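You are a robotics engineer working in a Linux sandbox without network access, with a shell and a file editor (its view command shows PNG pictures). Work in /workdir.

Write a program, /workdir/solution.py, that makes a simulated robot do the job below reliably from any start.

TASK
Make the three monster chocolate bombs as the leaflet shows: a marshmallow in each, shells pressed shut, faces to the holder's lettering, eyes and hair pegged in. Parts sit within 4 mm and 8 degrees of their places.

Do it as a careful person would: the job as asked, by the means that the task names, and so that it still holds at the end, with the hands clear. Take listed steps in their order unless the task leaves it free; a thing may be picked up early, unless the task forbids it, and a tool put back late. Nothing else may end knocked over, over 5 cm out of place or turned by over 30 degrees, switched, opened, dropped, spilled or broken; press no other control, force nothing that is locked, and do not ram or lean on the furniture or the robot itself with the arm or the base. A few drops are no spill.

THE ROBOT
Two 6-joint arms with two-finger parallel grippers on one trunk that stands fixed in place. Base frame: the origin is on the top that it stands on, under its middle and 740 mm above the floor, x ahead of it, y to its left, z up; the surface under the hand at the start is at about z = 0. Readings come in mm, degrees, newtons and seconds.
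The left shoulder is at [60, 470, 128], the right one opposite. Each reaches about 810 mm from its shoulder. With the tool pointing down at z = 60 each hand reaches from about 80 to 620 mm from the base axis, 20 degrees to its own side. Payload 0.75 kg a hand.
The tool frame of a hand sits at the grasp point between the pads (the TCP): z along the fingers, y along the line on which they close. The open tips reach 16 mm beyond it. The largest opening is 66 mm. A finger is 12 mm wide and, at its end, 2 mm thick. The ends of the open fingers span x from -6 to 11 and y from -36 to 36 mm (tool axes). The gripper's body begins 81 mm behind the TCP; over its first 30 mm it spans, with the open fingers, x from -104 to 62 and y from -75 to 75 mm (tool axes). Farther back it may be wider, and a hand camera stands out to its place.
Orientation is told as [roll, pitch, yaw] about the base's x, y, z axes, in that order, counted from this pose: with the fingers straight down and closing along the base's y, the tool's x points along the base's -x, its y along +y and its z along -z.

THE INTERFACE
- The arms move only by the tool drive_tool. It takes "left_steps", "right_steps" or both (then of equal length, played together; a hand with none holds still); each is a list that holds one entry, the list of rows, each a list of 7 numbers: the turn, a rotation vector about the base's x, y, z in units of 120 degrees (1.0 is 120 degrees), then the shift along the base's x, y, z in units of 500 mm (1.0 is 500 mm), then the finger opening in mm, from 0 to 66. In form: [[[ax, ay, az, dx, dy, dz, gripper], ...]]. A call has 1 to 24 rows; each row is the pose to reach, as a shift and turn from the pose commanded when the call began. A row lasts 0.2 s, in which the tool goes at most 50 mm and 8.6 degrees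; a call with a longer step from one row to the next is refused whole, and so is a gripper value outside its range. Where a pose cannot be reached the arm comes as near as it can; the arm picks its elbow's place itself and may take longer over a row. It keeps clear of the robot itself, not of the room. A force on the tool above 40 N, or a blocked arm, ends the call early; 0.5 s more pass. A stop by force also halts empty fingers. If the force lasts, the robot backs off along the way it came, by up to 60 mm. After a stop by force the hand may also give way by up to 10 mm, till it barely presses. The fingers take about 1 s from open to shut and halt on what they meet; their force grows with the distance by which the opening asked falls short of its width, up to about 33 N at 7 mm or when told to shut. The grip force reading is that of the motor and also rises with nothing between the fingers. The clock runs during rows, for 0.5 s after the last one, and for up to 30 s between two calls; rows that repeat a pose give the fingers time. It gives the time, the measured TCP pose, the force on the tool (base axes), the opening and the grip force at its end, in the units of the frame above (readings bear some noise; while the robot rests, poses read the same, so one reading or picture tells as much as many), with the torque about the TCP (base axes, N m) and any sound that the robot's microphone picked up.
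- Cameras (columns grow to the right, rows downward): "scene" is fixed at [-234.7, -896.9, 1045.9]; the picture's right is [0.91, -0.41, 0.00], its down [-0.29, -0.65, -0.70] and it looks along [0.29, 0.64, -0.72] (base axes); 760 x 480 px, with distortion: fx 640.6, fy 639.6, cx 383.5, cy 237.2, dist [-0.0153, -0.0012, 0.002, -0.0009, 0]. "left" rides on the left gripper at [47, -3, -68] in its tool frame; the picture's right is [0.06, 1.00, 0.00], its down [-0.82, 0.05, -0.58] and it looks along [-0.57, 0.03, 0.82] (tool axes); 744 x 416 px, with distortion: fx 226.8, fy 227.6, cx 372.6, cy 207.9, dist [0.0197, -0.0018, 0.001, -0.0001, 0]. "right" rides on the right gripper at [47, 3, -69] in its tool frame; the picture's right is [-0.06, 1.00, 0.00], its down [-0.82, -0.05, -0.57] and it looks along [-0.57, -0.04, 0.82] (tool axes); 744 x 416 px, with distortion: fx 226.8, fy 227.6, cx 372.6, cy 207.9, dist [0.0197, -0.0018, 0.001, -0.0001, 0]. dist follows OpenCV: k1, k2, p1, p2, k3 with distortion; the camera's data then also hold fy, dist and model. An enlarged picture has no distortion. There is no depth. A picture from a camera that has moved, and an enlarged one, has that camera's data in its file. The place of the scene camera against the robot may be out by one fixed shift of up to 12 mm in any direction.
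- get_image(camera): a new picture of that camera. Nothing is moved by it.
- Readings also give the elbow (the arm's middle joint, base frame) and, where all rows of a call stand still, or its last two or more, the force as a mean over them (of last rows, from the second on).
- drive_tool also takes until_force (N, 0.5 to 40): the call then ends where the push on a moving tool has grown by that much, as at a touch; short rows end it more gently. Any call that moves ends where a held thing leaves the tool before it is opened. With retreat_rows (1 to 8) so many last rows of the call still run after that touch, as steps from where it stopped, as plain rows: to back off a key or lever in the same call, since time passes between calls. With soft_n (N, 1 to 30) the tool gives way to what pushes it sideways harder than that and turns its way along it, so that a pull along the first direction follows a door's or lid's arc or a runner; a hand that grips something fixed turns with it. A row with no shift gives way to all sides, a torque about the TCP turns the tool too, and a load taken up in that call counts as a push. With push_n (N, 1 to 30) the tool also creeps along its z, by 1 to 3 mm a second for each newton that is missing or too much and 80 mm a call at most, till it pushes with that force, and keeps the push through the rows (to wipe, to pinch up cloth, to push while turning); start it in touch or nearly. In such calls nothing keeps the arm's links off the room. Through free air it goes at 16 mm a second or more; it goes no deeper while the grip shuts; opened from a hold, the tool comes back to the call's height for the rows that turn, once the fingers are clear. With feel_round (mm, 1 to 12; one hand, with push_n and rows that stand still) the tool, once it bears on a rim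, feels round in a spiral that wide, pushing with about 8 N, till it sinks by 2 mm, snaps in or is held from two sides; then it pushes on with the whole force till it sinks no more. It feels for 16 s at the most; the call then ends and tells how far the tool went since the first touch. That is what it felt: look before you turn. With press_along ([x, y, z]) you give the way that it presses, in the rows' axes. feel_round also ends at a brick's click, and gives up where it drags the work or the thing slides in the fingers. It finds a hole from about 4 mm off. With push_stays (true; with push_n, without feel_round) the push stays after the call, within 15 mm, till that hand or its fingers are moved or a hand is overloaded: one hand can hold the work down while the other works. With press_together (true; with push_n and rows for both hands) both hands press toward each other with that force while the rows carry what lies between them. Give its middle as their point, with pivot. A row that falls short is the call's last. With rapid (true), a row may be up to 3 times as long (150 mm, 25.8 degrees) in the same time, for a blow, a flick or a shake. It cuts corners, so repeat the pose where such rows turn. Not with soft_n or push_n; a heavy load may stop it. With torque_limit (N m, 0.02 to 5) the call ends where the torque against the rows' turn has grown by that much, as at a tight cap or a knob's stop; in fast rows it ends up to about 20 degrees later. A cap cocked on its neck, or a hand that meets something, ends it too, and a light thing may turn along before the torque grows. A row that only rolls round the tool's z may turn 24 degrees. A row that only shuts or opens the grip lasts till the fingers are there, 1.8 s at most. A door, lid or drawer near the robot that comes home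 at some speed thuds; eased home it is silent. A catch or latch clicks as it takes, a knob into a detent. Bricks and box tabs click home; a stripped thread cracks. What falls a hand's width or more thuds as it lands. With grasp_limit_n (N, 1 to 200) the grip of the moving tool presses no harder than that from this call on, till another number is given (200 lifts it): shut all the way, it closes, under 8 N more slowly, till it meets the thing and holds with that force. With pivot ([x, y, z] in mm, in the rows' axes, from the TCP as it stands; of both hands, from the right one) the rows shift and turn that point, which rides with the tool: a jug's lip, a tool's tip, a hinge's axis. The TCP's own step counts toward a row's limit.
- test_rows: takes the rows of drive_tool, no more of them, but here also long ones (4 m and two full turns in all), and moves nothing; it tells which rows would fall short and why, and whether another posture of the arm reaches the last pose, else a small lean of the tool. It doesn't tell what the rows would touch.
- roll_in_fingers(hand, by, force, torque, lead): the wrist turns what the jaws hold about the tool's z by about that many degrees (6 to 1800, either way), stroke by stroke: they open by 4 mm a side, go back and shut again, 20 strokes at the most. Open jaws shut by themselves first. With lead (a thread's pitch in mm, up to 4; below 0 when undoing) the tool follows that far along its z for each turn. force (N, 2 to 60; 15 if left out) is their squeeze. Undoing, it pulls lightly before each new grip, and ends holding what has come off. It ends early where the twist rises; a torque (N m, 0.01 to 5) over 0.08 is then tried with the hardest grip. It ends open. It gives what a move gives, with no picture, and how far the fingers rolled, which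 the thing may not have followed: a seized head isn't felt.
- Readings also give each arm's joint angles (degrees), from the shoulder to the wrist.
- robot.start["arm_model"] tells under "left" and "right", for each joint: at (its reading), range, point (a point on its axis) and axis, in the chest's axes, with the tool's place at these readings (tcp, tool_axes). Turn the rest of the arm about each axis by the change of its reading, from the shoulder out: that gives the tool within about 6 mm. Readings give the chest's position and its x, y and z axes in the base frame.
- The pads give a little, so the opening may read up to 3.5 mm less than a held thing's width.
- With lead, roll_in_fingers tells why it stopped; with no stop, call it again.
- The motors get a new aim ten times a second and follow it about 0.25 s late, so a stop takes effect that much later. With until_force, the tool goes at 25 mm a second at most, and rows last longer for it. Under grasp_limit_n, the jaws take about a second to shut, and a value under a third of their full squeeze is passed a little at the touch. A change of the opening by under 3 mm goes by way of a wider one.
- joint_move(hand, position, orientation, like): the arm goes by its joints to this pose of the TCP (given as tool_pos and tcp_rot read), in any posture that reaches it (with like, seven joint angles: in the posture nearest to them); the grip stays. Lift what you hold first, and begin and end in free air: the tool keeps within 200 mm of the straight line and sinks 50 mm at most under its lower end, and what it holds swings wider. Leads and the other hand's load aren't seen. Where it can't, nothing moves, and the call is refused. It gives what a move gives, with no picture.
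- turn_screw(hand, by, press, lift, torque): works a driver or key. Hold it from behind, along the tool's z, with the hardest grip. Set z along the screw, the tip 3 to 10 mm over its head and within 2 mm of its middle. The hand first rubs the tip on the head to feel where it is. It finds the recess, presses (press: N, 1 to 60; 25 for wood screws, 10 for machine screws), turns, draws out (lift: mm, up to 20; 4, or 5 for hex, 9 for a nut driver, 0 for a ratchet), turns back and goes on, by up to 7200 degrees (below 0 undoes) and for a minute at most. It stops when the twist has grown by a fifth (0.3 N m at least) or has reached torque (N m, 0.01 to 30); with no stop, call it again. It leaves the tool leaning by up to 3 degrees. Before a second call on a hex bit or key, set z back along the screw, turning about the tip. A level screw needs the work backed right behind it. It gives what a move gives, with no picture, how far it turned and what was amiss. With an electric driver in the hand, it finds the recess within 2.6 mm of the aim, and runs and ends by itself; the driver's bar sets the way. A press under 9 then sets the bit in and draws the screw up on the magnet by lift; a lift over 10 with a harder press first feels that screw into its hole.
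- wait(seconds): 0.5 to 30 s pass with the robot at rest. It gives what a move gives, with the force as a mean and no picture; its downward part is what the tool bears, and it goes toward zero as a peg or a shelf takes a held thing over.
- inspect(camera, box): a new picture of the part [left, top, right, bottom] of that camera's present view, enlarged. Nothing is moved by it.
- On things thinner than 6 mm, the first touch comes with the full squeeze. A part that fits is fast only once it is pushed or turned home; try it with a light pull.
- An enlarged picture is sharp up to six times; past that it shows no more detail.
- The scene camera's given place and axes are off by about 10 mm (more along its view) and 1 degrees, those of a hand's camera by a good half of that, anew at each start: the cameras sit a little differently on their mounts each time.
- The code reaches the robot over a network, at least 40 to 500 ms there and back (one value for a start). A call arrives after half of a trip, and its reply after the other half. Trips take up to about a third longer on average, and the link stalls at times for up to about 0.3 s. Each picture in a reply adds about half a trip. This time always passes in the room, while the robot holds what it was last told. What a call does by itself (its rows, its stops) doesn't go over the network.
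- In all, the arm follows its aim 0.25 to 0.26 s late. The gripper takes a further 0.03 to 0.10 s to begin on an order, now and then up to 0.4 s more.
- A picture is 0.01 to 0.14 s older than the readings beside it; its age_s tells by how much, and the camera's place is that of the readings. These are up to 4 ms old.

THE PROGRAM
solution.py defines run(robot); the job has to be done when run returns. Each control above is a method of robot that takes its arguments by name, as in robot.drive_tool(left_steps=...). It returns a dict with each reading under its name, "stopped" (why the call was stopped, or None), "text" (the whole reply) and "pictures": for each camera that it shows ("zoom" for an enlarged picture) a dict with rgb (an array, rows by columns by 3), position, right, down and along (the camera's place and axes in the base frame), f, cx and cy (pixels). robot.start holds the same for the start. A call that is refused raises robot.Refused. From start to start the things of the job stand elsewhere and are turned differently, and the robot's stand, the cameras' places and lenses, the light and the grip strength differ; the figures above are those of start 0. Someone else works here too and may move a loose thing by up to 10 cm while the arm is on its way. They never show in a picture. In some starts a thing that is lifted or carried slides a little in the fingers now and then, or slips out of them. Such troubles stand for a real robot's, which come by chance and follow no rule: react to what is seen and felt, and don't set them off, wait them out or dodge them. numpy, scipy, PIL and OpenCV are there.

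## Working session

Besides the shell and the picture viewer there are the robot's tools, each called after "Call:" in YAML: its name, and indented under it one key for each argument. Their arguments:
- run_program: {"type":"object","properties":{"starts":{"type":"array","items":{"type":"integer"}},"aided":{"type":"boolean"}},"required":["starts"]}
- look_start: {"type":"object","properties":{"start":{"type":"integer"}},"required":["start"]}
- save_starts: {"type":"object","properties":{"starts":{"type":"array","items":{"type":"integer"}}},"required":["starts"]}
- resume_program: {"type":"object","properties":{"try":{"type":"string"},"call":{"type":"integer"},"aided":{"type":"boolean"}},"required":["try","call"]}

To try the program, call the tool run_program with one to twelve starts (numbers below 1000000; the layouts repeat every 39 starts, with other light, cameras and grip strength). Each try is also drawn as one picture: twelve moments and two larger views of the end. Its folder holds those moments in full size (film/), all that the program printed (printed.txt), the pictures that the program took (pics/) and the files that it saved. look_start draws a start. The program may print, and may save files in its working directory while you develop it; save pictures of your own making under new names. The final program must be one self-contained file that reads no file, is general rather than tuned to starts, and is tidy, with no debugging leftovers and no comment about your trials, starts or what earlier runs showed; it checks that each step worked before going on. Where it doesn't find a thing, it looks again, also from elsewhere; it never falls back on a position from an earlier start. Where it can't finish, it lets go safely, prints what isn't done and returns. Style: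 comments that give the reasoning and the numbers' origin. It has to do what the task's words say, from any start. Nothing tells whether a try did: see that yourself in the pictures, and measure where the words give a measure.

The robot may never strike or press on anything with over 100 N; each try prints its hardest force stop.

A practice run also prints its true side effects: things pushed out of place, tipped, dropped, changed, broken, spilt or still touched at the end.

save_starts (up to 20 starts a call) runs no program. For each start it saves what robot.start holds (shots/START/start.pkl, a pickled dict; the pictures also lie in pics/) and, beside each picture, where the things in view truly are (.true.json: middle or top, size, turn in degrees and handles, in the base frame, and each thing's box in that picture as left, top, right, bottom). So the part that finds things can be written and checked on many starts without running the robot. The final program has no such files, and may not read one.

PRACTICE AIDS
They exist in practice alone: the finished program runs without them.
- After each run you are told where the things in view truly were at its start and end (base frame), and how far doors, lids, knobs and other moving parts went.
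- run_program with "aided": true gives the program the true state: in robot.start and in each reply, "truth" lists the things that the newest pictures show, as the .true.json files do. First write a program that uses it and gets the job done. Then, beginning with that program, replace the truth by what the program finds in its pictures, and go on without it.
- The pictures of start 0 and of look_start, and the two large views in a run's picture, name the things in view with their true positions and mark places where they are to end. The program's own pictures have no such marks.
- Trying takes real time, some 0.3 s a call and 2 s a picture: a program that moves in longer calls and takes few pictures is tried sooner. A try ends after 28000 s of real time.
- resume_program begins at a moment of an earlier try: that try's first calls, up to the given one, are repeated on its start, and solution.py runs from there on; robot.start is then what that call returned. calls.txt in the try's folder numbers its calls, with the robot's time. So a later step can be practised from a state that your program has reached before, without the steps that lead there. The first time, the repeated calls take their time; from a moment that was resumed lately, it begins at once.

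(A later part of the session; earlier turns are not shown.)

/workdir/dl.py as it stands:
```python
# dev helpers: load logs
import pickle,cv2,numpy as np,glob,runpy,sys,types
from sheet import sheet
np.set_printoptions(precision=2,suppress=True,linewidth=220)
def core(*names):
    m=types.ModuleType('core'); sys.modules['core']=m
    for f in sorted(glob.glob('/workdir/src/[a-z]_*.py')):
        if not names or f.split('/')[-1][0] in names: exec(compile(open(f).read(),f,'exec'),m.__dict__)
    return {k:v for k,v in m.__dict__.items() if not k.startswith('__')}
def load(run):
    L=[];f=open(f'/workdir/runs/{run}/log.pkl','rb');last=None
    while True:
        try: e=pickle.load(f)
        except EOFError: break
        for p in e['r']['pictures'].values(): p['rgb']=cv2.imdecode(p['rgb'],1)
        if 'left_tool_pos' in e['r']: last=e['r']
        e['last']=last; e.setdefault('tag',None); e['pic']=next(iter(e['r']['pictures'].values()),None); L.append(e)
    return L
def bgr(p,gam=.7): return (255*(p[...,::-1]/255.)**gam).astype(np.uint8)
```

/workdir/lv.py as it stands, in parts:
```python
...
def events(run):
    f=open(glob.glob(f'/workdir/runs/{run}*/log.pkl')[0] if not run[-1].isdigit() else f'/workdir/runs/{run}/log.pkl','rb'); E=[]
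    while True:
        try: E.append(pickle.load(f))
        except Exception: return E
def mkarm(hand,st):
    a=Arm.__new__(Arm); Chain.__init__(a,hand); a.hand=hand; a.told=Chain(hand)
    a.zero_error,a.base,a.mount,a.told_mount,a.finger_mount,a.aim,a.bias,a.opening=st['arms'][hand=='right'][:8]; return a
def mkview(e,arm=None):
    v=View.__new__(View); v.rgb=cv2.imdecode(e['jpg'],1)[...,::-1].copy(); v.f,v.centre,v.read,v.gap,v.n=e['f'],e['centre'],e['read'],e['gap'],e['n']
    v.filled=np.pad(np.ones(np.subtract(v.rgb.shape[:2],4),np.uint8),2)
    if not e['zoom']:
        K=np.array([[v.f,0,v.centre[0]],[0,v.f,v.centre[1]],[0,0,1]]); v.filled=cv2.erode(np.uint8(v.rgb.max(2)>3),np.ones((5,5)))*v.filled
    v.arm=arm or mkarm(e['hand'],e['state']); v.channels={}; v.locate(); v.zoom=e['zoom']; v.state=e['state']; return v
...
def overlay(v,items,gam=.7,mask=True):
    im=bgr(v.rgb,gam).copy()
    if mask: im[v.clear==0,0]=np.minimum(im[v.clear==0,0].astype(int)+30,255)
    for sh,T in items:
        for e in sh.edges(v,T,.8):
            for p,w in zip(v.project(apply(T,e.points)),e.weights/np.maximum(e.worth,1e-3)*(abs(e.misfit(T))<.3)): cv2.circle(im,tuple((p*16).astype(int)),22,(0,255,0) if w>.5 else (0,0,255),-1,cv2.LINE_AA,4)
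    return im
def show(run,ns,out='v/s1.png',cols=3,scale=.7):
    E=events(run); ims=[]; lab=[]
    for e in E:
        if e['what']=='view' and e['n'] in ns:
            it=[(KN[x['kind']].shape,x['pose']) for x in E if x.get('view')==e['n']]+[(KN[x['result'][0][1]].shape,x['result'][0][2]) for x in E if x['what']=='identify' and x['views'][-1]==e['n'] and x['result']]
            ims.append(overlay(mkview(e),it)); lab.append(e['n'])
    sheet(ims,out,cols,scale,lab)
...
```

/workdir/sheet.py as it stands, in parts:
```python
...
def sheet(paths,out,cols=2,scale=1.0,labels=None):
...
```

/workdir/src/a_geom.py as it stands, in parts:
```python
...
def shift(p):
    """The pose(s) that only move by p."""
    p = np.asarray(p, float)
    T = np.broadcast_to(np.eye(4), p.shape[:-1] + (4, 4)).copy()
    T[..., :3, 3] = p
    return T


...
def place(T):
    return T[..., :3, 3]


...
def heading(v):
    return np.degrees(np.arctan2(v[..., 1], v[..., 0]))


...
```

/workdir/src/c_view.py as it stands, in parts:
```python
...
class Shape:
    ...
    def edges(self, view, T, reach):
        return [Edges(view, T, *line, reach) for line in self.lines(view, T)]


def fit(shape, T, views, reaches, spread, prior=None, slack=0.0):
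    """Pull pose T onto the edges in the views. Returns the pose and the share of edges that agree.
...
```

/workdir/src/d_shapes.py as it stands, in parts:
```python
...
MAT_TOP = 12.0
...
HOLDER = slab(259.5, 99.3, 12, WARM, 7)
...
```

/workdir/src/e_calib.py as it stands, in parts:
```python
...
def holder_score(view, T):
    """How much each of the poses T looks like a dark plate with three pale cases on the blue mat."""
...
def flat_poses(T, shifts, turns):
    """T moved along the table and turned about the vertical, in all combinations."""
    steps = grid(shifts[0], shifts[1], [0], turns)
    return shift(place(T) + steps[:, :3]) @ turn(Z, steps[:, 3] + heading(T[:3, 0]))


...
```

```bash
cd /workdir; cat runs/014_start9/notes.txt | cut -c1-220
```

```text
[4 7s]    grip 16 16.6
[6 9s]    grip 66.0 66.1
[7 9s] mount left 0.97 [1.3  6.04 9.73]
[10 13s]    grip 16 16.4
[12 14s]    grip 66.0 66.3
[13 14s] mount left 0.81 [1.28 5.74 9.41]
[29 37s]    grip 16 16.0
[31 39s]    grip 66.0 65.9
[32 39s] mount right 0.91 [ 4.94  2.14 -4.52]
[35 43s]    grip 16 16.5
[37 45s]    grip 66.0 65.6
[38 45s] mount right 0.88 [ 4.99  2.15 -4.7 ]
[79 120s] calibrated [array([ 0.3 , -0.42,  0.27, -0.2 ,  0.09,  4.45]), array([-0.52, -0.5 , -0.62,  0.9 ,  2.43,  0.18])] [269.7  19.6  24. ] tilt 0.0@0 yaw 95 [297.8   7.2  12. ] tilt 0.0@0 yaw -0 [ 269.8 -239.9   25.
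[79 120s] spots green[360 390]0.95 green[251 315]0.40 purple[401 251]0.98 purple[102 259]0.55 orange[160 367]0.96 orange[392 137]0.80 dark[ 340 -151]0.99 dark[117  -5]0.98 dark[378 -91]0.98 white[ 357 -324]0.99 white[ 43
[81 136s]  id white [368.  44.  21.] 1 eye/78:0.91 eye/0:0.90 eye/121:0.89
[83 139s]  id white [368.  44.  21.] 2 eye/0:0.86 eye/122:0.47 eye/87:0.37
[83 139s]   -> eye [366.9  43.9  21.3] tilt 0.1@-150 yaw 6
[85 141s]  id orange [393. 138.  21.] 1 orange bottom shell/1:0.84 orange bottom shell/1:0.83 orange bottom shell/1:0.83
[85 141s]   -> orange bottom shell [385.4 136.1  24.4] tilt 1.1@-71 yaw -11
[87 143s]  id purple [402. 251.  21.] 1 purple face shell/1:0.77 purple bottom shell/35:0.23 purple bottom shell/21:0.21
[89 147s]  id purple [402. 251.  21.] 2 purple face shell/1:0.75 purple bottom shell/11:0.38 purple bottom shell/4:0.28
[89 147s]   -> purple face shell [401.8 251.4  29.1] tilt 0.6@-109 yaw 117
[91 150s]  id green [360. 391.  20.] 1 green face shell/1:0.82 green bottom shell/35:0.60 green bottom shell/14:0.60
[91 150s]   -> green face shell [359.2 393.6  28.8] tilt 1.0@-172 yaw 8
[93 152s]  id green [251. 316.  21.] 1 green bottom shell/0:0.83 green bottom shell/0:0.83 green bottom shell/37:0.35
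[93 152s]   -> green bottom shell [248.1 315.   22.8] tilt 0.2@-113 yaw -160
[95 157s]  id orange [161. 367.  21.] 1 orange face shell/0:0.77 orange bottom shell/13:0.28 orange bottom shell/31:0.18
[95 157s]   -> orange face shell [160.4 366.6  28.3] tilt 0.5@-66 yaw -176
[97 159s]  id purple [102. 260.   9.] 1 purple bottom shell/1:0.83 purple bottom shell/1:0.82 purple bottom shell/1:0.82
[97 159s]   -> purple bottom shell [103.8 255.3  10.3] tilt 0.6@-99 yaw 3
[99 164s]  id white [108. 104.   9.] 1 eye/0:0.63 eye/122:0.59 eye/86:0.55
[101 167s]  id white [108. 104.   9.] 2 eye/0:0.59 eye/86:0.35 eye/122:0.35
[105 178s]  id white [108. 104.   9.] 3 eye/0:0.56 eye/121:0.23 eye/41:0.18
[105 178s]   -> None None None
[107 180s]  id dark [118.  -5.   9.] 1 hair tuft/0:0.76 hair tuft/87:0.55 hair tuft/61:0.45
[107 180s]   -> hair tuft [117.3  -4.3  11.2] tilt 0.2@117 yaw 7
[109 182s]  id white [165. -71.  21.] 1 eye/0:0.73 eye/119:0.63 eye/87:0.54
[111 186s]  id white [165. -71.  21.] 2 eye/0:0.69 eye/122:0.34 eye/93:0.29
[114 195s]  id white [165. -71.  21.] 3 eye/0:0.73 eye/125:0.34
[114 195s]   -> eye [166.5 -70.   20.6] tilt 0.1@176 yaw 17
[116 197s]  id white [ 169. -131.   21.] 1 eye/0:0.88 eye/121:0.84 eye/60:0.49
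[119 206s]  id white [ 169. -131.   21.] 2 eye/0:0.73 eye/124:0.28 eye/87:0.20
[119 206s]   -> eye [ 170.1 -131.3   20.8] tilt 0.1@-27 yaw 4
[121 208s]  id white [ 172. -229.   21.] 1 eye/0:0.69 eye/122:0.63 eye/82:0.50
[124 218s]  id white [ 172. -229.   21.] 2 eye/0:0.76 eye/122:0.34
[124 218s]   -> eye [ 172.9 -229.5   20.7] tilt 0.2@66 yaw -2
[126 221s]  id dark [ 341. -152.   21.] 1 hair tuft/0:0.75 hair tuft/86:0.70 hair tuft/72:0.60
[129 229s]  id dark [ 341. -152.   21.] 2 hair tuft/0:0.71 hair tuft/54:0.44 hair tuft/180:0.44
[129 229s]   -> hair tuft [ 339.8 -150.6   24. ] tilt 0.1@45 yaw -32
[131 231s]  id white [ 357. -324.   21.] 1 marshmallow/0:0.96 marshmallow/84:0.62 eye/120:0.35
[131 231s]   -> marshmallow [ 356.5 -324.9   21.8] tilt 0.2@136 yaw 0
[133 234s]  id white [ 195. -370.   21.] 1 eye/124:0.83 eye/0:0.77 eye/86:0.51
[136 242s]  id white [ 195. -370.   21.] 2 eye/0:0.76
[136 242s]   -> eye [ 195.4 -370.8   20.4] tilt 0.1@124 yaw 3
[138 245s]  id white [ 434. -316.   21.] 1 marshmallow/0:0.99 marshmallow/101:0.72 eye/123:0.33
[138 245s]   -> marshmallow [ 434.3 -317.7   22. ] tilt 0.1@-102 yaw 1
[140 248s]  id dark [378. -91.  21.] 1 hair tuft/0:0.72 hair tuft/88:0.50 hair tuft/69:0.42
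[140 248s]   -> hair tuft [378.6 -90.   23.2] tilt 0.2@17 yaw 3
[142 250s]  id white [ 446. -108.   21.] 1 marshmallow/0:0.88 marshmallow/86:0.63
[142 250s]   -> marshmallow [ 446.7 -108.9   21.9] tilt 0.1@66 yaw 2
[142 250s] spots white[108 104]0.46
[142 250s] PLAN green bottom shell [248. 315.  23.] tilt 0 cost 0.4 left lean 7 to goal [277.  -65.1  24.5] tilt 0.0@0 yaw 95 0.2s
[145 258s]    follow True 0.99 moved [-1.75 -0.04  0.47  0.15 -0.47 -0.  ] [246.4 315.   11.8] tilt 0.6@-148 yaw -160
[148 263s]    descend 3 miss [-0.44 -0.33  0.49] rot 0.5 F [0.3 0.8 1.7]
[149 265s]    grip 0 53.5
[152 270s]    hold 0.76 moved [ 0.3   0.1  -0.32  0.2   1.62  0.24]
[152 270s]    seat 1.0 moved [0. 0. 0. 0. 0. 0.] [277.  -65.1  24.5] tilt 0.0@0 yaw 95
[159 280s]    descend 7 miss [ 0.17 -1.29  1.39] rot 0.3 F [-3.8  8.7 -1.1]
[160 282s]    push -3.0 miss [-0.47  0.92 -1.43] tip z 42.8 F [-2.6  7.1  4.4] gap 53.5
[161 283s]    push 0.0 miss [0.01 0.08 0.  ] tip z 42.8 F [-5.3  8.6  1.3] gap 53.5
[162 285s]    grip 60.5 60.3
[164 286s]    follow True 0.91 moved [-0.54 -0.7   0.9  -0.04  0.11 -0.  ] [277.  -66.7  26.8] tilt 0.1@87 yaw -163
[164 286s] PLAN orange bottom shell [385. 136.  24.] tilt 1 cost 0.3 left lean 1 to goal [269.7  19.6  24.5] tilt 0.0@0 yaw 95 0.2s
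[167 295s]    follow True 0.91 moved [-0.72 -0.59 -0.93  0.03  0.45  0.01] [384.6 135.7  12. ] tilt 1.3@-53 yaw -11
[174 306s]    descend 7 miss [ 0.23 -0.36 -0.73] rot 0.3 F [ 3.3 -3.8 -0.7]
[175 308s]    grip 0 52.9
[178 312s]    hold 0.72 moved [-0.15 -0.05  0.15  0.71  0.85 -0.25]
[178 312s]    seat 1.0 moved [0. 0. 0. 0. 0. 0.] [269.7  19.6  24.5] tilt 0.0@0 yaw 95
[185 324s]    descend 7 miss [-0.52  1.83 -1.74] rot 0.5 F [ 0.4 -3.7  0.1]
[186 326s]    push -3.0 miss [-1.09  0.38 -0.86] tip z 44.4 F [ 0.4 -1.6  5.6] gap 52.9
[187 327s]    push 0.0 miss [ 0.65 -1.52 -0.09] tip z 44.5 F [-1.   2.2 -0.6] gap 52.9
[188 328s]    grip 60.5 59.9
[190 330s]    follow True 0.9 moved [-0.46  0.32  1.14  1.25 -0.52  0.01] [270.5  19.5  26.5] tilt 1.4@-134 yaw -10
[190 330s] PLAN purple bottom shell [104. 255.  10.] tilt 1 cost 0.3 left lean 1 to goal [262.4 104.3  24.5] tilt 0.0@0 yaw 95 0.1s
[192 333s]    follow False 0.0 moved [0. 0. 0. 0. 0. 0.] [103.8 255.5  -1.2] tilt 0.6@-99 yaw 3
[192 333s] TROUBLE the purple bottom shell is no longer where it was [103.81 255.34  10.31]
[198 342s] spots purple[ 61 329]0.46 white[109 100]0.58
[200 346s]  id purple [ 62. 329.   9.] 1 purple bottom shell/1:0.74 purple bottom shell/1:0.74 purple bottom shell/40:0.27
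[203 355s]  id purple [ 62. 329.   9.] 2 purple bottom shell/0:0.73 purple bottom shell/0:0.73
[203 355s]   -> purple bottom shell [ 63.  329.3  10.6] tilt 0.5@-87 yaw 27
[205 360s]  id white [109. 100.   9.] 1 eye/0:0.65 eye/122:0.64 eye/84:0.55
[207 363s]  id white [109. 100.   9.] 2 eye/0:0.58 eye/120:0.34 eye/43:0.27
[210 373s]  id white [109. 100.   9.] 3 eye/0:0.58 eye/123:0.20 eye/48:0.19
[210 373s]   -> None None None
[210 373s] spots white[109 100]0.57
[210 373s] PLAN purple bottom shell [ 63. 329.  11.] tilt 0 cost 0.7 left lean 15 to goal [262.4 104.3  24.5] tilt 0.0@0 yaw 95 0.1s
[213 382s]    follow True 0.97 moved [ 1.47  0.55  0.46 -0.24 -0.73 -0.01] [ 64.4 330.   -0.5] tilt 0.7@-160 yaw 27
[216 387s]    descend 3 miss [-0.06 -0.35  0.26] rot 0.4 F [0.  0.  1.7]
[217 389s]    grip 0 53.9
[220 394s]    hold 0.93 moved [ 0.98  0.14  0.07 -0.64  0.13  0.61]
[220 394s]    seat 1.0 moved [0. 0. 0. 0. 0. 0.] [262.4 104.3  24.5] tilt 0.0@0 yaw 95
[227 405s]    descend 7 miss [1.09 0.14 1.21] rot 0.7 F [ 0.8 -0.1 -2.2]
[228 407s]    push -3.0 miss [-0.21  0.82 -1.65] tip z 44.7 F [-0.  -2.3  6.3] gap 53.9
[229 408s]    push 0.0 miss [-0.03 -0.01 -0.01] tip z 44.7 F [-1.5  1.5  2.5] gap 53.9
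[230 410s]    grip 60.5 60.9
[232 412s]    follow True 0.93 moved [ 0.83 -0.23  0.6   0.58 -1.25  0.  ] [263.4 103.2  26.8] tilt 1.2@-163 yaw 27
[232 412s] PLAN marshmallow [ 447. -109.   22.] tilt 0 cost 0.0 right lean 0 to goal [277.  -66.7  32.8] tilt 0.1@87 yaw -163 0.6s
[235 421s]    follow True 1.0 moved [-1.56 -0.18  1.24 -0.2  -0.41  0.  ] [ 445.2 -109.1   13.1] tilt 0.5@140 yaw 2
[242 430s]    descend 7 miss [-1.1  -1.19  0.04] rot 0.8 F [ 2.   1.2 -1.1]
[243 432s]    grip 0 21.0
[246 437s]    hold 0.9 moved [-0.39  0.63  0.02  0.2   0.91  0.24]
[246 437s]    seat 0.99 moved [ 1.57  0.6  -0.41  0.06 -0.08  0.  ] [278.5 -66.1  32.4] tilt 0.1@136 yaw -163
[251 444s]    descend 5 miss [-0.14  0.06  0.82] rot 0.7 F [0.3 3.  4.6]
[252 446s]    push -3.0 miss [-0.35 -0.48 -2.85] tip z 46.3 F [-0.3  0.1  9. ] gap 21.0
[253 448s]    push 0.0 miss [ 0.11  0.22 -0.11] tip z 46.4 F [-0.5 -0.3  3.2] gap 21.0
[254 449s]    grip 27.5 27.9
[256 451s]    follow True 0.99 moved [ 0.53  0.3   0.31 -0.48 -0.01 -0.01] [279.5 -65.3  35.6] tilt 0.8@145 yaw -3
[256 451s] PLAN marshmallow [ 434. -318.   22.] tilt 0 cost 0.0 right lean 0 to goal [270.4  19.4  32.5] tilt 1.4@-134 yaw -10 0.5s
[258 454s]    follow True 1.0 moved [-1.18  0.65  1.02 -0.42 -0.34 -0.  ] [ 433.1 -317.    13. ] tilt 0.5@144 yaw 1
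[261 459s]    descend 3 miss [ 0.3  -0.89  0.07] rot 2.0 F [ 0.2 -1.3  1.7]
[262 460s]    grip 0 21.0
[265 466s]    hold 0.64 moved [-0.14  0.59  0.08  0.76 -0.94  0.1 ]
[265 466s]    seat 0.94 moved [ 0.    0.87  0.03 -0.73  0.94  0.  ] [270.4  20.2  32.5] tilt 0.3@-94 yaw -10
[270 474s]    descend 5 miss [-0.34  0.12  0.47] rot 0.5 F [0.9 2.8 0. ]
[271 476s]    push -3.0 miss [-0.61 -0.82 -3.28] tip z 45.2 F [-0.1  0.1  4.4] gap 21.0
[272 478s]    push 0.0 miss [ 1.07  1.64 -0.38] tip z 45.6 F [-1.2 -1.  -0.9] gap 21.0
[273 479s]    grip 27.5 26.9
[275 481s]    follow True 0.99 moved [ 0.13 -1.53  0.2   0.21 -0.23 -0.  ] [271.2  19.6  36. ] tilt 1.2@-124 yaw 3
[275 481s] PLAN marshmallow [ 356. -325.   22.] tilt 0 cost 0.3 right lean 15 to goal [263.3 103.1  32.8] tilt 1.2@-163 yaw 27 0.2s
[277 484s]    follow True 0.98 moved [-0.09 -0.97  0.55 -0.52 -0.18 -0.  ] [ 356.4 -325.9   12.4] tilt 0.8@117 yaw 0
[280 489s]    descend 3 miss [ 0.61 -0.71 -0.66] rot 0.8 F [-2.5 -1.2  1.1]
[281 490s]    grip 0 20.9
[284 497s]    hold 0.91 moved [-0.58  0.46 -0.17  0.38 -0.37 -0.47]
[284 497s]    seat 0.91 moved [-0.44 -0.44 -0.57 -0.09  0.52  0.  ] [262.9 102.7  32.2] tilt 0.6@-157 yaw 27
[288 503s]    descend 4 miss [-0.17 -0.2  -0.11] rot 0.6 F [ 3.4 10.1 -0.8]
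[289 505s]    push -3.0 miss [-0.69 -0.79 -3.07] tip z 45.4 F [1.7 4.6 5. ] gap 21.0
[290 507s]    push 0.0 miss [ 0.64  1.53 -0.13] tip z 45.6 F [-1.9 -6.  -0.5] gap 21.0
[291 508s]    grip 27.5 27.9
[293 510s]    follow True 1.0 moved [ 0.24 -1.64  0.8  -0.55  0.55 -0.01] [263.9 101.9  36. ] tilt 0.7@-170 yaw -29
[293 510s] PLAN green face shell [359. 394.  29.] tilt 1 cost 0.1 left lean 7 to goal [278.5 -66.1  49.4] tilt 0.0@0 yaw 5 0.2s
[296 518s]    follow True 0.86 moved [-2.   -0.36  0.73  0.87  0.03 -0.03] [357.4 393.3  17.6] tilt 1.4@-135 yaw 8
[299 523s]    descend 3 miss [ 0.21 -0.58 -0.37] rot 0.3 F [ 1.5 -0.8  1.1]
[300 525s]    grip 0 52.0
[303 531s]    hold 0.6 moved [-0.26  0.21  0.06 -0.1   0.9   1.74]
[303 531s]    seat 0.82 moved [-1.13 -0.04  0.34 -0.26 -0.08  0.  ] [277.4 -66.2  49.8] tilt 0.3@107 yaw 5
[310 541s]    descend 7 miss [ 1.01 -0.69  2.75] rot 0.7 F [ 3.6 -6.7  1. ]
[311 543s]    push 0.0 miss [ 0.33 -0.95  0.08] tip z 53.0 F [ 0.8 -0.5  1.2] gap 52.0
[312 545s]    push 0.0 miss [ 0.22  0.35 -0.54] tip z 51.1 F [ 0.4 -0.5  2.4] gap 52.0
[313 547s]    push -10.0 miss [ 0.33 -0.12 -0.22] tip z 50.8 F [ 1.8 -3.5 13. ] gap 52.0
[314 550s]    push -20.0 miss [ 0.52 -0.22 -0.02] tip z 50.6 F [ 2.6 -4.5 19.6] gap 52.0
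[315 552s]    push 0.0 miss [ 0.32 -1.05 -0.48] tip z 51.1 F [ 0.5 -2.4  5. ] gap 52.0
[316 553s]    grip 60.5 60.0
[318 555s]    follow True 0.64 moved [-1.31  0.56  1.08  1.26  0.27  0.46] [275.6 -65.4  50.9] tilt 1.6@-112 yaw 5
[318 555s] PLAN orange face shell [160. 367.  28.] tilt 0 cost 0.4 left lean 15 to goal [270.4  20.3  49.5] tilt 0.0@0 yaw 5 0.2s
[320 559s]    follow True 0.79 moved [ 0.41  1.46  0.66 -0.55 -0.15 -0.33] [160.7 368.1  17. ] tilt 0.1@69 yaw -176
[323 564s]    descend 3 miss [-0.52  0.32  0.01] rot 0.2 F [ 0.5 -0.9  2. ]
[324 566s]    grip 0 52.6
[328 576s]    hold 0.77 moved [ 0.73  0.21  0.07  0.16 -0.23 -0.39]
[328 576s]    seat 0.41 moved [ 0.5  -1.78 -6.62  0.38 -0.2  -0.  ] [270.9  18.5  42.9] tilt 0.4@-117 yaw 5
[335 585s]    descend 7 miss [-0.26  0.83 -1.11] rot 1.3 F [-0.4 -0.3 10. ]
[336 587s]    push 0.0 miss [-0.39  1.08 -5.51] tip z 51.8 F [-2.3  3.6 14.6] gap 52.8
[337 589s]    push 0.0 miss [-0.46  1.4  -7.76] tip z 51.6 F [-2.3  3.8 16.4] gap 52.2
[338 591s]    push -10.0 miss [-0.55  1.42 -7.55] tip z 51.4 F [-3.2  4.2 21.7] gap 52.2
[339 594s]    push -20.0 miss [-0.54  1.44 -7.35] tip z 51.2 F [-1.2  1.4 30.9] gap 52.2
[340 596s]    push 0.0 miss [ 0.02 -0.1  -0.5 ] tip z 51.7 F [-0.3  1.4  6.3] gap 52.7
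[341 597s]    grip 60.5 60.4
[343 599s]    follow False 0.6 moved [0. 0. 0. 0. 0. 0.] [271.4  17.   50.3] tilt 0.8@170 yaw 5
[343 599s] TROUBLE the orange face shell did not stay where it was put [271.27  17.04  62.18]
[349 612s] spots white[ 27 147]0.82 white[ 59 144]0.76 white[ 363 -367]0.57 white[ 324 -366]0.55 white[ 399 -367]0.54 white[ 382 -387]0.53 white[ 432 -366]0.52 white[ 293 -367]0.49 white[ 343 -387]0.47 white[ 309 -388]0.
[351 615s]  id white [ 28. 147.   9.] 1 marshmallow/0:0.00 marshmallow/90:0.00 eye/0:0.00
[353 618s]  id white [ 28. 147.   9.] 2 marshmallow/0:0.00 marshmallow/90:0.00 eye/0:0.00
[353 618s]   -> None None None
[353 618s] spots white[ 27 147]0.82 white[ 59 144]0.76 white[ 363 -367]0.57 white[ 324 -366]0.55 white[ 399 -367]0.54 white[ 382 -387]0.53 white[ 432 -366]0.52 white[ 293 -367]0.49 white[ 343 -387]0.47 white[ 309 -388]0.
[355 621s]  id white [ 59. 145.   9.] 1 marshmallow/0:0.00 marshmallow/90:0.00 eye/0:0.00
[357 624s]  id white [ 59. 145.   9.] 2 marshmallow/0:0.00 marshmallow/90:0.00 eye/0:0.00
[357 624s]   -> None None None
[357 624s] spots white[ 27 147]0.82 white[ 59 144]0.76 white[ 363 -367]0.57 white[ 324 -366]0.55 white[ 399 -367]0.54 white[ 382 -387]0.53 white[ 432 -366]0.52 white[ 293 -367]0.49 white[ 343 -387]0.47 white[ 309 -388]0.
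[361 634s]  id white [ 363. -368.   21.] 1 eye/119:0.20 marshmallow/86:0.18 eye/89:0.18
[363 637s]  id white [ 363. -368.   21.] 2 marshmallow/89:0.18 eye/125:0.16 eye/85:0.14
[363 637s]   -> None None None
[363 637s] spots white[ 27 147]0.82 white[ 59 144]0.76 white[ 363 -367]0.57 white[ 324 -366]0.55 white[ 399 -367]0.54 white[ 382 -387]0.53 white[ 432 -366]0.52 white[ 293 -367]0.49 white[ 343 -387]0.47 white[ 309 -388]0.
[365 640s]  id white [ 324. -366.   21.] 1 eye/137:0.25 marshmallow/90:0.17 eye/48:0.16
[367 643s]  id white [ 324. -366.   21.] 2 eye/124:0.17 marshmallow/90:0.16 eye/49:0.12
[367 643s]   -> None None None
[367 643s] spots white[ 27 147]0.82 white[ 59 144]0.76 white[ 363 -367]0.57 white[ 324 -366]0.55 white[ 399 -367]0.54 white[ 382 -387]0.53 white[ 432 -366]0.52 white[ 293 -367]0.49 white[ 343 -387]0.47 white[ 309 -388]0.
[369 645s]  id white [ 400. -368.   21.] 1 eye/129:0.25 eye/89:0.16 eye/50:0.15
[371 648s]  id white [ 400. -368.   21.] 2 eye/128:0.21 marshmallow/91:0.17 eye/88:0.14
[371 648s]   -> None None None
[371 648s] spots white[ 27 147]0.82 white[ 59 144]0.76 white[ 363 -367]0.57 white[ 324 -366]0.55 white[ 399 -367]0.54 white[ 382 -387]0.53 white[ 432 -366]0.52 white[ 293 -367]0.49 white[ 343 -387]0.47 white[ 309 -388]0.
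[373 651s]  id white [ 382. -388.    9.] 1 marshmallow/90:0.23 eye/128:0.22 eye/82:0.16
[375 654s]  id white [ 382. -388.    9.] 2 marshmallow/91:0.21 eye/126:0.14 eye/87:0.12
[375 654s]   -> None None None
[375 654s] spots white[ 27 147]0.82 white[ 59 144]0.76 white[ 363 -367]0.57 white[ 324 -366]0.55 white[ 399 -367]0.54 white[ 382 -387]0.53 white[ 432 -366]0.52 white[ 293 -367]0.49 white[ 343 -387]0.47 white[ 309 -388]0.
[377 657s]  id white [ 433. -367.   21.] 1 eye/128:0.25 marshmallow/85:0.17 eye/89:0.16
[379 660s]  id white [ 433. -367.   21.] 2 eye/133:0.22 marshmallow/92:0.16 eye/47:0.11
[379 660s]   -> None None None
[379 660s] spots white[ 27 147]0.82 white[ 59 144]0.76 white[ 363 -367]0.57 white[ 324 -366]0.55 white[ 399 -367]0.54 white[ 382 -387]0.53 white[ 432 -366]0.52 white[ 293 -367]0.49 white[ 343 -387]0.47 white[ 309 -388]0.
[381 663s]  id white [ 294. -367.   21.] 1 eye/129:0.21 marshmallow/94:0.18 eye/45:0.14
[383 666s]  id white [ 294. -367.   21.] 2 marshmallow/93:0.19 eye/121:0.15 eye/180:0.12
[383 666s]   -> None None None
[383 666s] spots white[ 27 147]0.82 white[ 59 144]0.76 white[ 363 -367]0.57 white[ 324 -366]0.55 white[ 399 -367]0.54 white[ 382 -387]0.53 white[ 432 -366]0.52 white[ 293 -367]0.49 white[ 343 -387]0.47 white[ 309 -388]0.
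[385 668s]  id white [ 344. -387.    9.] 1 marshmallow/86:0.22 eye/117:0.19 eye/92:0.17
[387 672s]  id white [ 344. -387.    9.] 2 marshmallow/89:0.19 eye/120:0.14 eye/56:0.12
[387 672s]   -> None None None
[387 672s] spots white[ 27 147]0.82 white[ 59 144]0.76 white[ 363 -367]0.57 white[ 324 -366]0.55 white[ 399 -367]0.54 white[ 382 -387]0.53 white[ 432 -366]0.52 white[ 293 -367]0.49 white[ 343 -387]0.47 white[ 309 -388]0.
[389 674s]  id white [ 309. -388.    9.] 1 marshmallow/90:0.26 eye/83:0.21 eye/117:0.16
[391 678s]  id white [ 309. -388.    9.] 2 marshmallow/92:0.21 eye/121:0.14 eye/180:0.13
[391 678s]   -> None None None
[391 678s] spots white[ 27 147]0.82 white[ 59 144]0.76 white[ 363 -367]0.57 white[ 324 -366]0.55 white[ 399 -367]0.54 white[ 382 -387]0.53 white[ 432 -366]0.52 white[ 293 -367]0.49 white[ 343 -387]0.47 white[ 309 -388]0.
[393 681s]  id white [ 453. -386.    9.] 1 marshmallow/83:0.24 eye/118:0.20 eye/60:0.19
[395 684s]  id white [ 453. -386.    9.] 2 eye/127:0.22 marshmallow/90:0.18 eye/51:0.15
[395 684s]   -> None None None
[395 684s] spots white[ 27 147]0.82 white[ 59 144]0.76 white[ 363 -367]0.57 white[ 324 -366]0.55 white[ 399 -367]0.54 white[ 382 -387]0.53 white[ 432 -366]0.52 white[ 293 -367]0.49 white[ 343 -387]0.47 white[ 309 -388]0.
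[397 686s]  id white [ 417. -388.    9.] 1 eye/90:0.23 marshmallow/94:0.22 eye/52:0.17
[399 690s]  id white [ 417. -388.    9.] 2 marshmallow/85:0.18 eye/180:0.11 eye/118:0.10
[399 690s]   -> None None None
[399 690s] spots white[ 27 147]0.82 white[ 59 144]0.76 white[ 363 -367]0.57 white[ 324 -366]0.55 white[ 399 -367]0.54 white[ 382 -387]0.53 white[ 432 -366]0.52 white[ 293 -367]0.49 white[ 343 -387]0.47 white[ 309 -388]0.
[402 698s]  id white [140. 127.  20.] 1 eye/127:0.26 eye/90:0.19 eye/51:0.17
[404 702s]  id white [140. 127.  20.] 2 eye/119:0.15 eye/180:0.13 eye/49:0.12
[404 702s]   -> None None None
[404 702s] spots white[ 27 147]0.82 white[ 59 144]0.76 white[ 363 -367]0.57 white[ 324 -366]0.55 white[ 399 -367]0.54 white[ 382 -387]0.53 white[ 432 -366]0.52 white[ 293 -367]0.49 white[ 343 -387]0.47 white[ 309 -388]0.
[407 710s]  id white [ 26. -96.   9.] 1 marshmallow/0:0.00 marshmallow/90:0.00 eye/0:0.00
[410 720s]  id white [ 26. -96.   9.] 2 marshmallow/86:0.03 marshmallow/0:0.03 eye/0:0.00
[410 720s]   -> None None None
[410 720s] spots white[ 27 147]0.82 white[ 59 144]0.76 white[ 363 -367]0.57 white[ 324 -366]0.55 white[ 399 -367]0.54 white[ 382 -387]0.53 white[ 432 -366]0.52 white[ 293 -367]0.49 white[ 343 -387]0.47 white[ 309 -388]0.
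[412 723s]  id white [107. 103.   9.] 1 eye/0:0.51 eye/124:0.50 eye/180:0.34
[415 733s]  id white [107. 103.   9.] 2 eye/0:0.55 eye/123:0.32 eye/91:0.22
[415 733s]   -> None None None
[415 733s] spots white[ 27 147]0.82 white[ 59 144]0.76 white[ 363 -367]0.57 white[ 324 -366]0.55 white[ 399 -367]0.54 white[ 382 -387]0.53 white[ 432 -366]0.52 white[ 293 -367]0.49 white[ 343 -387]0.47 white[ 309 -388]0.
[415 733s] TROUBLE no orange face shell is to be found
[415 733s] CRASH Traceback (most recent call last):
  File "solution.py", line 1618, in run
    real_run(rb)
    ~~~~~~~~^^^^
  File "solution.py", line 1546, in run
    job.build()
    ~~~~~~~~~^^
  File "solution.py", line 1537, in build
    faces.append(self.deliver(FACES[colour], Seat(world, bowl, shift(BOWL_HEIGHT * Z), LIP, 20)))
                 ~~~~~~~~~~~~^^^^^^^^^^^^^^^^^^^^^^^^^^^^^^^^^^^^^^^^^^^^^^^^^^^^^^^^^^^^^^^^^^^
  File "solution.py", line 1519, in deliver
    self.recover(trouble)
    ~~~~~~~~~~~~^^^^^^^^^
  File "solution.py", line 1574, in new
    r = old(*a, **k)
  File "solution.py", line 1524, in recover
    raise trouble
  File "solution.py", line 1512, in deliver
    leg = self.plan(kind, goal)
  File "solution.py", line 1574, in new
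    r = old(*a, **k)
  File "solution.py", line 1499, in plan
    raise Trouble('no ' + kind.name + ' is to be found')
<run_path>.Trouble: no orange face shell is to be found

[415 733s] END 577s real, 47s cpu
```

```bash
cd /workdir; cat > t21.py <<'EOF'
from lv import *
E=events('014_start4')
V=[e for e in E if e['what']=='view']
st=V[-1]['state']
arms={h:mkarm(h,st) for h in('left','right')}
views=[mkview(e,arms[e['hand']]) for e in V if not e['zoom']]
print(len(views))
poses = flat_poses(shift([300, 0, MAT_TOP + HOLDER.size[2]]), [np.arange(-150, 151, 12), np.arange(-264, 265, 12)], np.arange(0, 180, 7.5))
S=sum(np.maximum(holder_score(view, poses), 0) ** 2 for view in views[:16])
holder=poses[S.argmax()]; print(place(holder),heading(holder[:3,0]),S.max())
ims=[];lab=[]
for v in views:
    P = flat_poses(holder, [np.arange(-48, 49, 4)] * 2, np.arange(-12, 13, 3))
    sc = holder_score(v, P)
    T, ag = fit(HOLDER, P[sc.argmax()], [v], (10, 6, 4, 2, 1.5), [20, 20, 10, 3, 3, 5])
    ed = HOLDER.edges(v, T, 1.5)[0]
    print(v.n,v.arm.hand,round(sc.max(),2),round(ag,2),ed.weights.sum().round(),place(T).round(), heading(T[:3,0]).round())
    if v.n>52: ims.append(overlay(v,[(HOLDER,T)])); lab.append(v.n)
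sheet(ims,'v/s1.png',3,.6,lab)
EOF
python3 t21.py
```

```text
28
[294. -72.  24.] 89.99999999999999 4.215447940061583
3 left 0.85 0.25 29.0 [295. -60.  25.] 90.0
9 left 0.53 0.32 16.0 [291. -90.  29.] 89.0
15 left 1.29 0.35 39.0 [283. -69.  31.] 89.0
17 left 0.0 0.0 0.0 [ 246. -120.   24.] 78.0
19 left -0.0 0.0 0.0 [ 246. -120.   24.] 78.0
21 left -0.0 0.0 0.0 [ 246. -120.   24.] 78.0
23 left 0.88 0.58 19.0 [292. -89.  25.] 93.0
25 left 0.93 0.53 38.0 [290. -71.  33.] 90.0
28 right 0.74 0.63 23.0 [289. -86.  27.] 87.0
34 right 0.44 0.4 17.0 [ 293. -123.   31.] 87.0
40 right 0.78 0.48 20.0 [304. -87.  27.] 86.0
42 right 0.0 0.0 0.0 [ 246. -120.   24.] 78.0
44 right 0.23 0.36 31.0 [ 300. -117.   23.] 88.0
46 right -0.0 0.0 0.0 [ 246. -120.   24.] 78.0
48 right 0.79 0.47 16.0 [297. -75.  27.] 87.0
50 right 0.69 0.51 31.0 [296. -72.  29.] 86.0
52 right 1.07 0.49 35.0 [294. -86.  27.] 87.0
54 right 0.82 0.38 30.0 [293. -94.  25.] 87.0
57 right 0.59 0.65 50.0 [294. -87.  24.] 87.0
59 right 0.8 0.5 35.0 [293. -76.  20.] 87.0
61 right 0.83 0.56 41.0 [295. -95.  27.] 87.0
64 right 0.57 0.41 40.0 [290. -93.  23.] 88.0
67 left 0.82 0.34 36.0 [293. -73.  31.] 88.0
69 left 0.77 0.44 33.0 [292. -77.  29.] 90.0
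72 left 0.91 0.52 48.0 [295. -63.  26.] 91.0
74 left 0.94 0.54 49.0 [286. -81.  29.] 85.0
76 left 0.64 0.42 18.0 [296. -66.  27.] 90.0
79 left 0.92 0.66 50.0 [288. -71.  20.] 89.0
```

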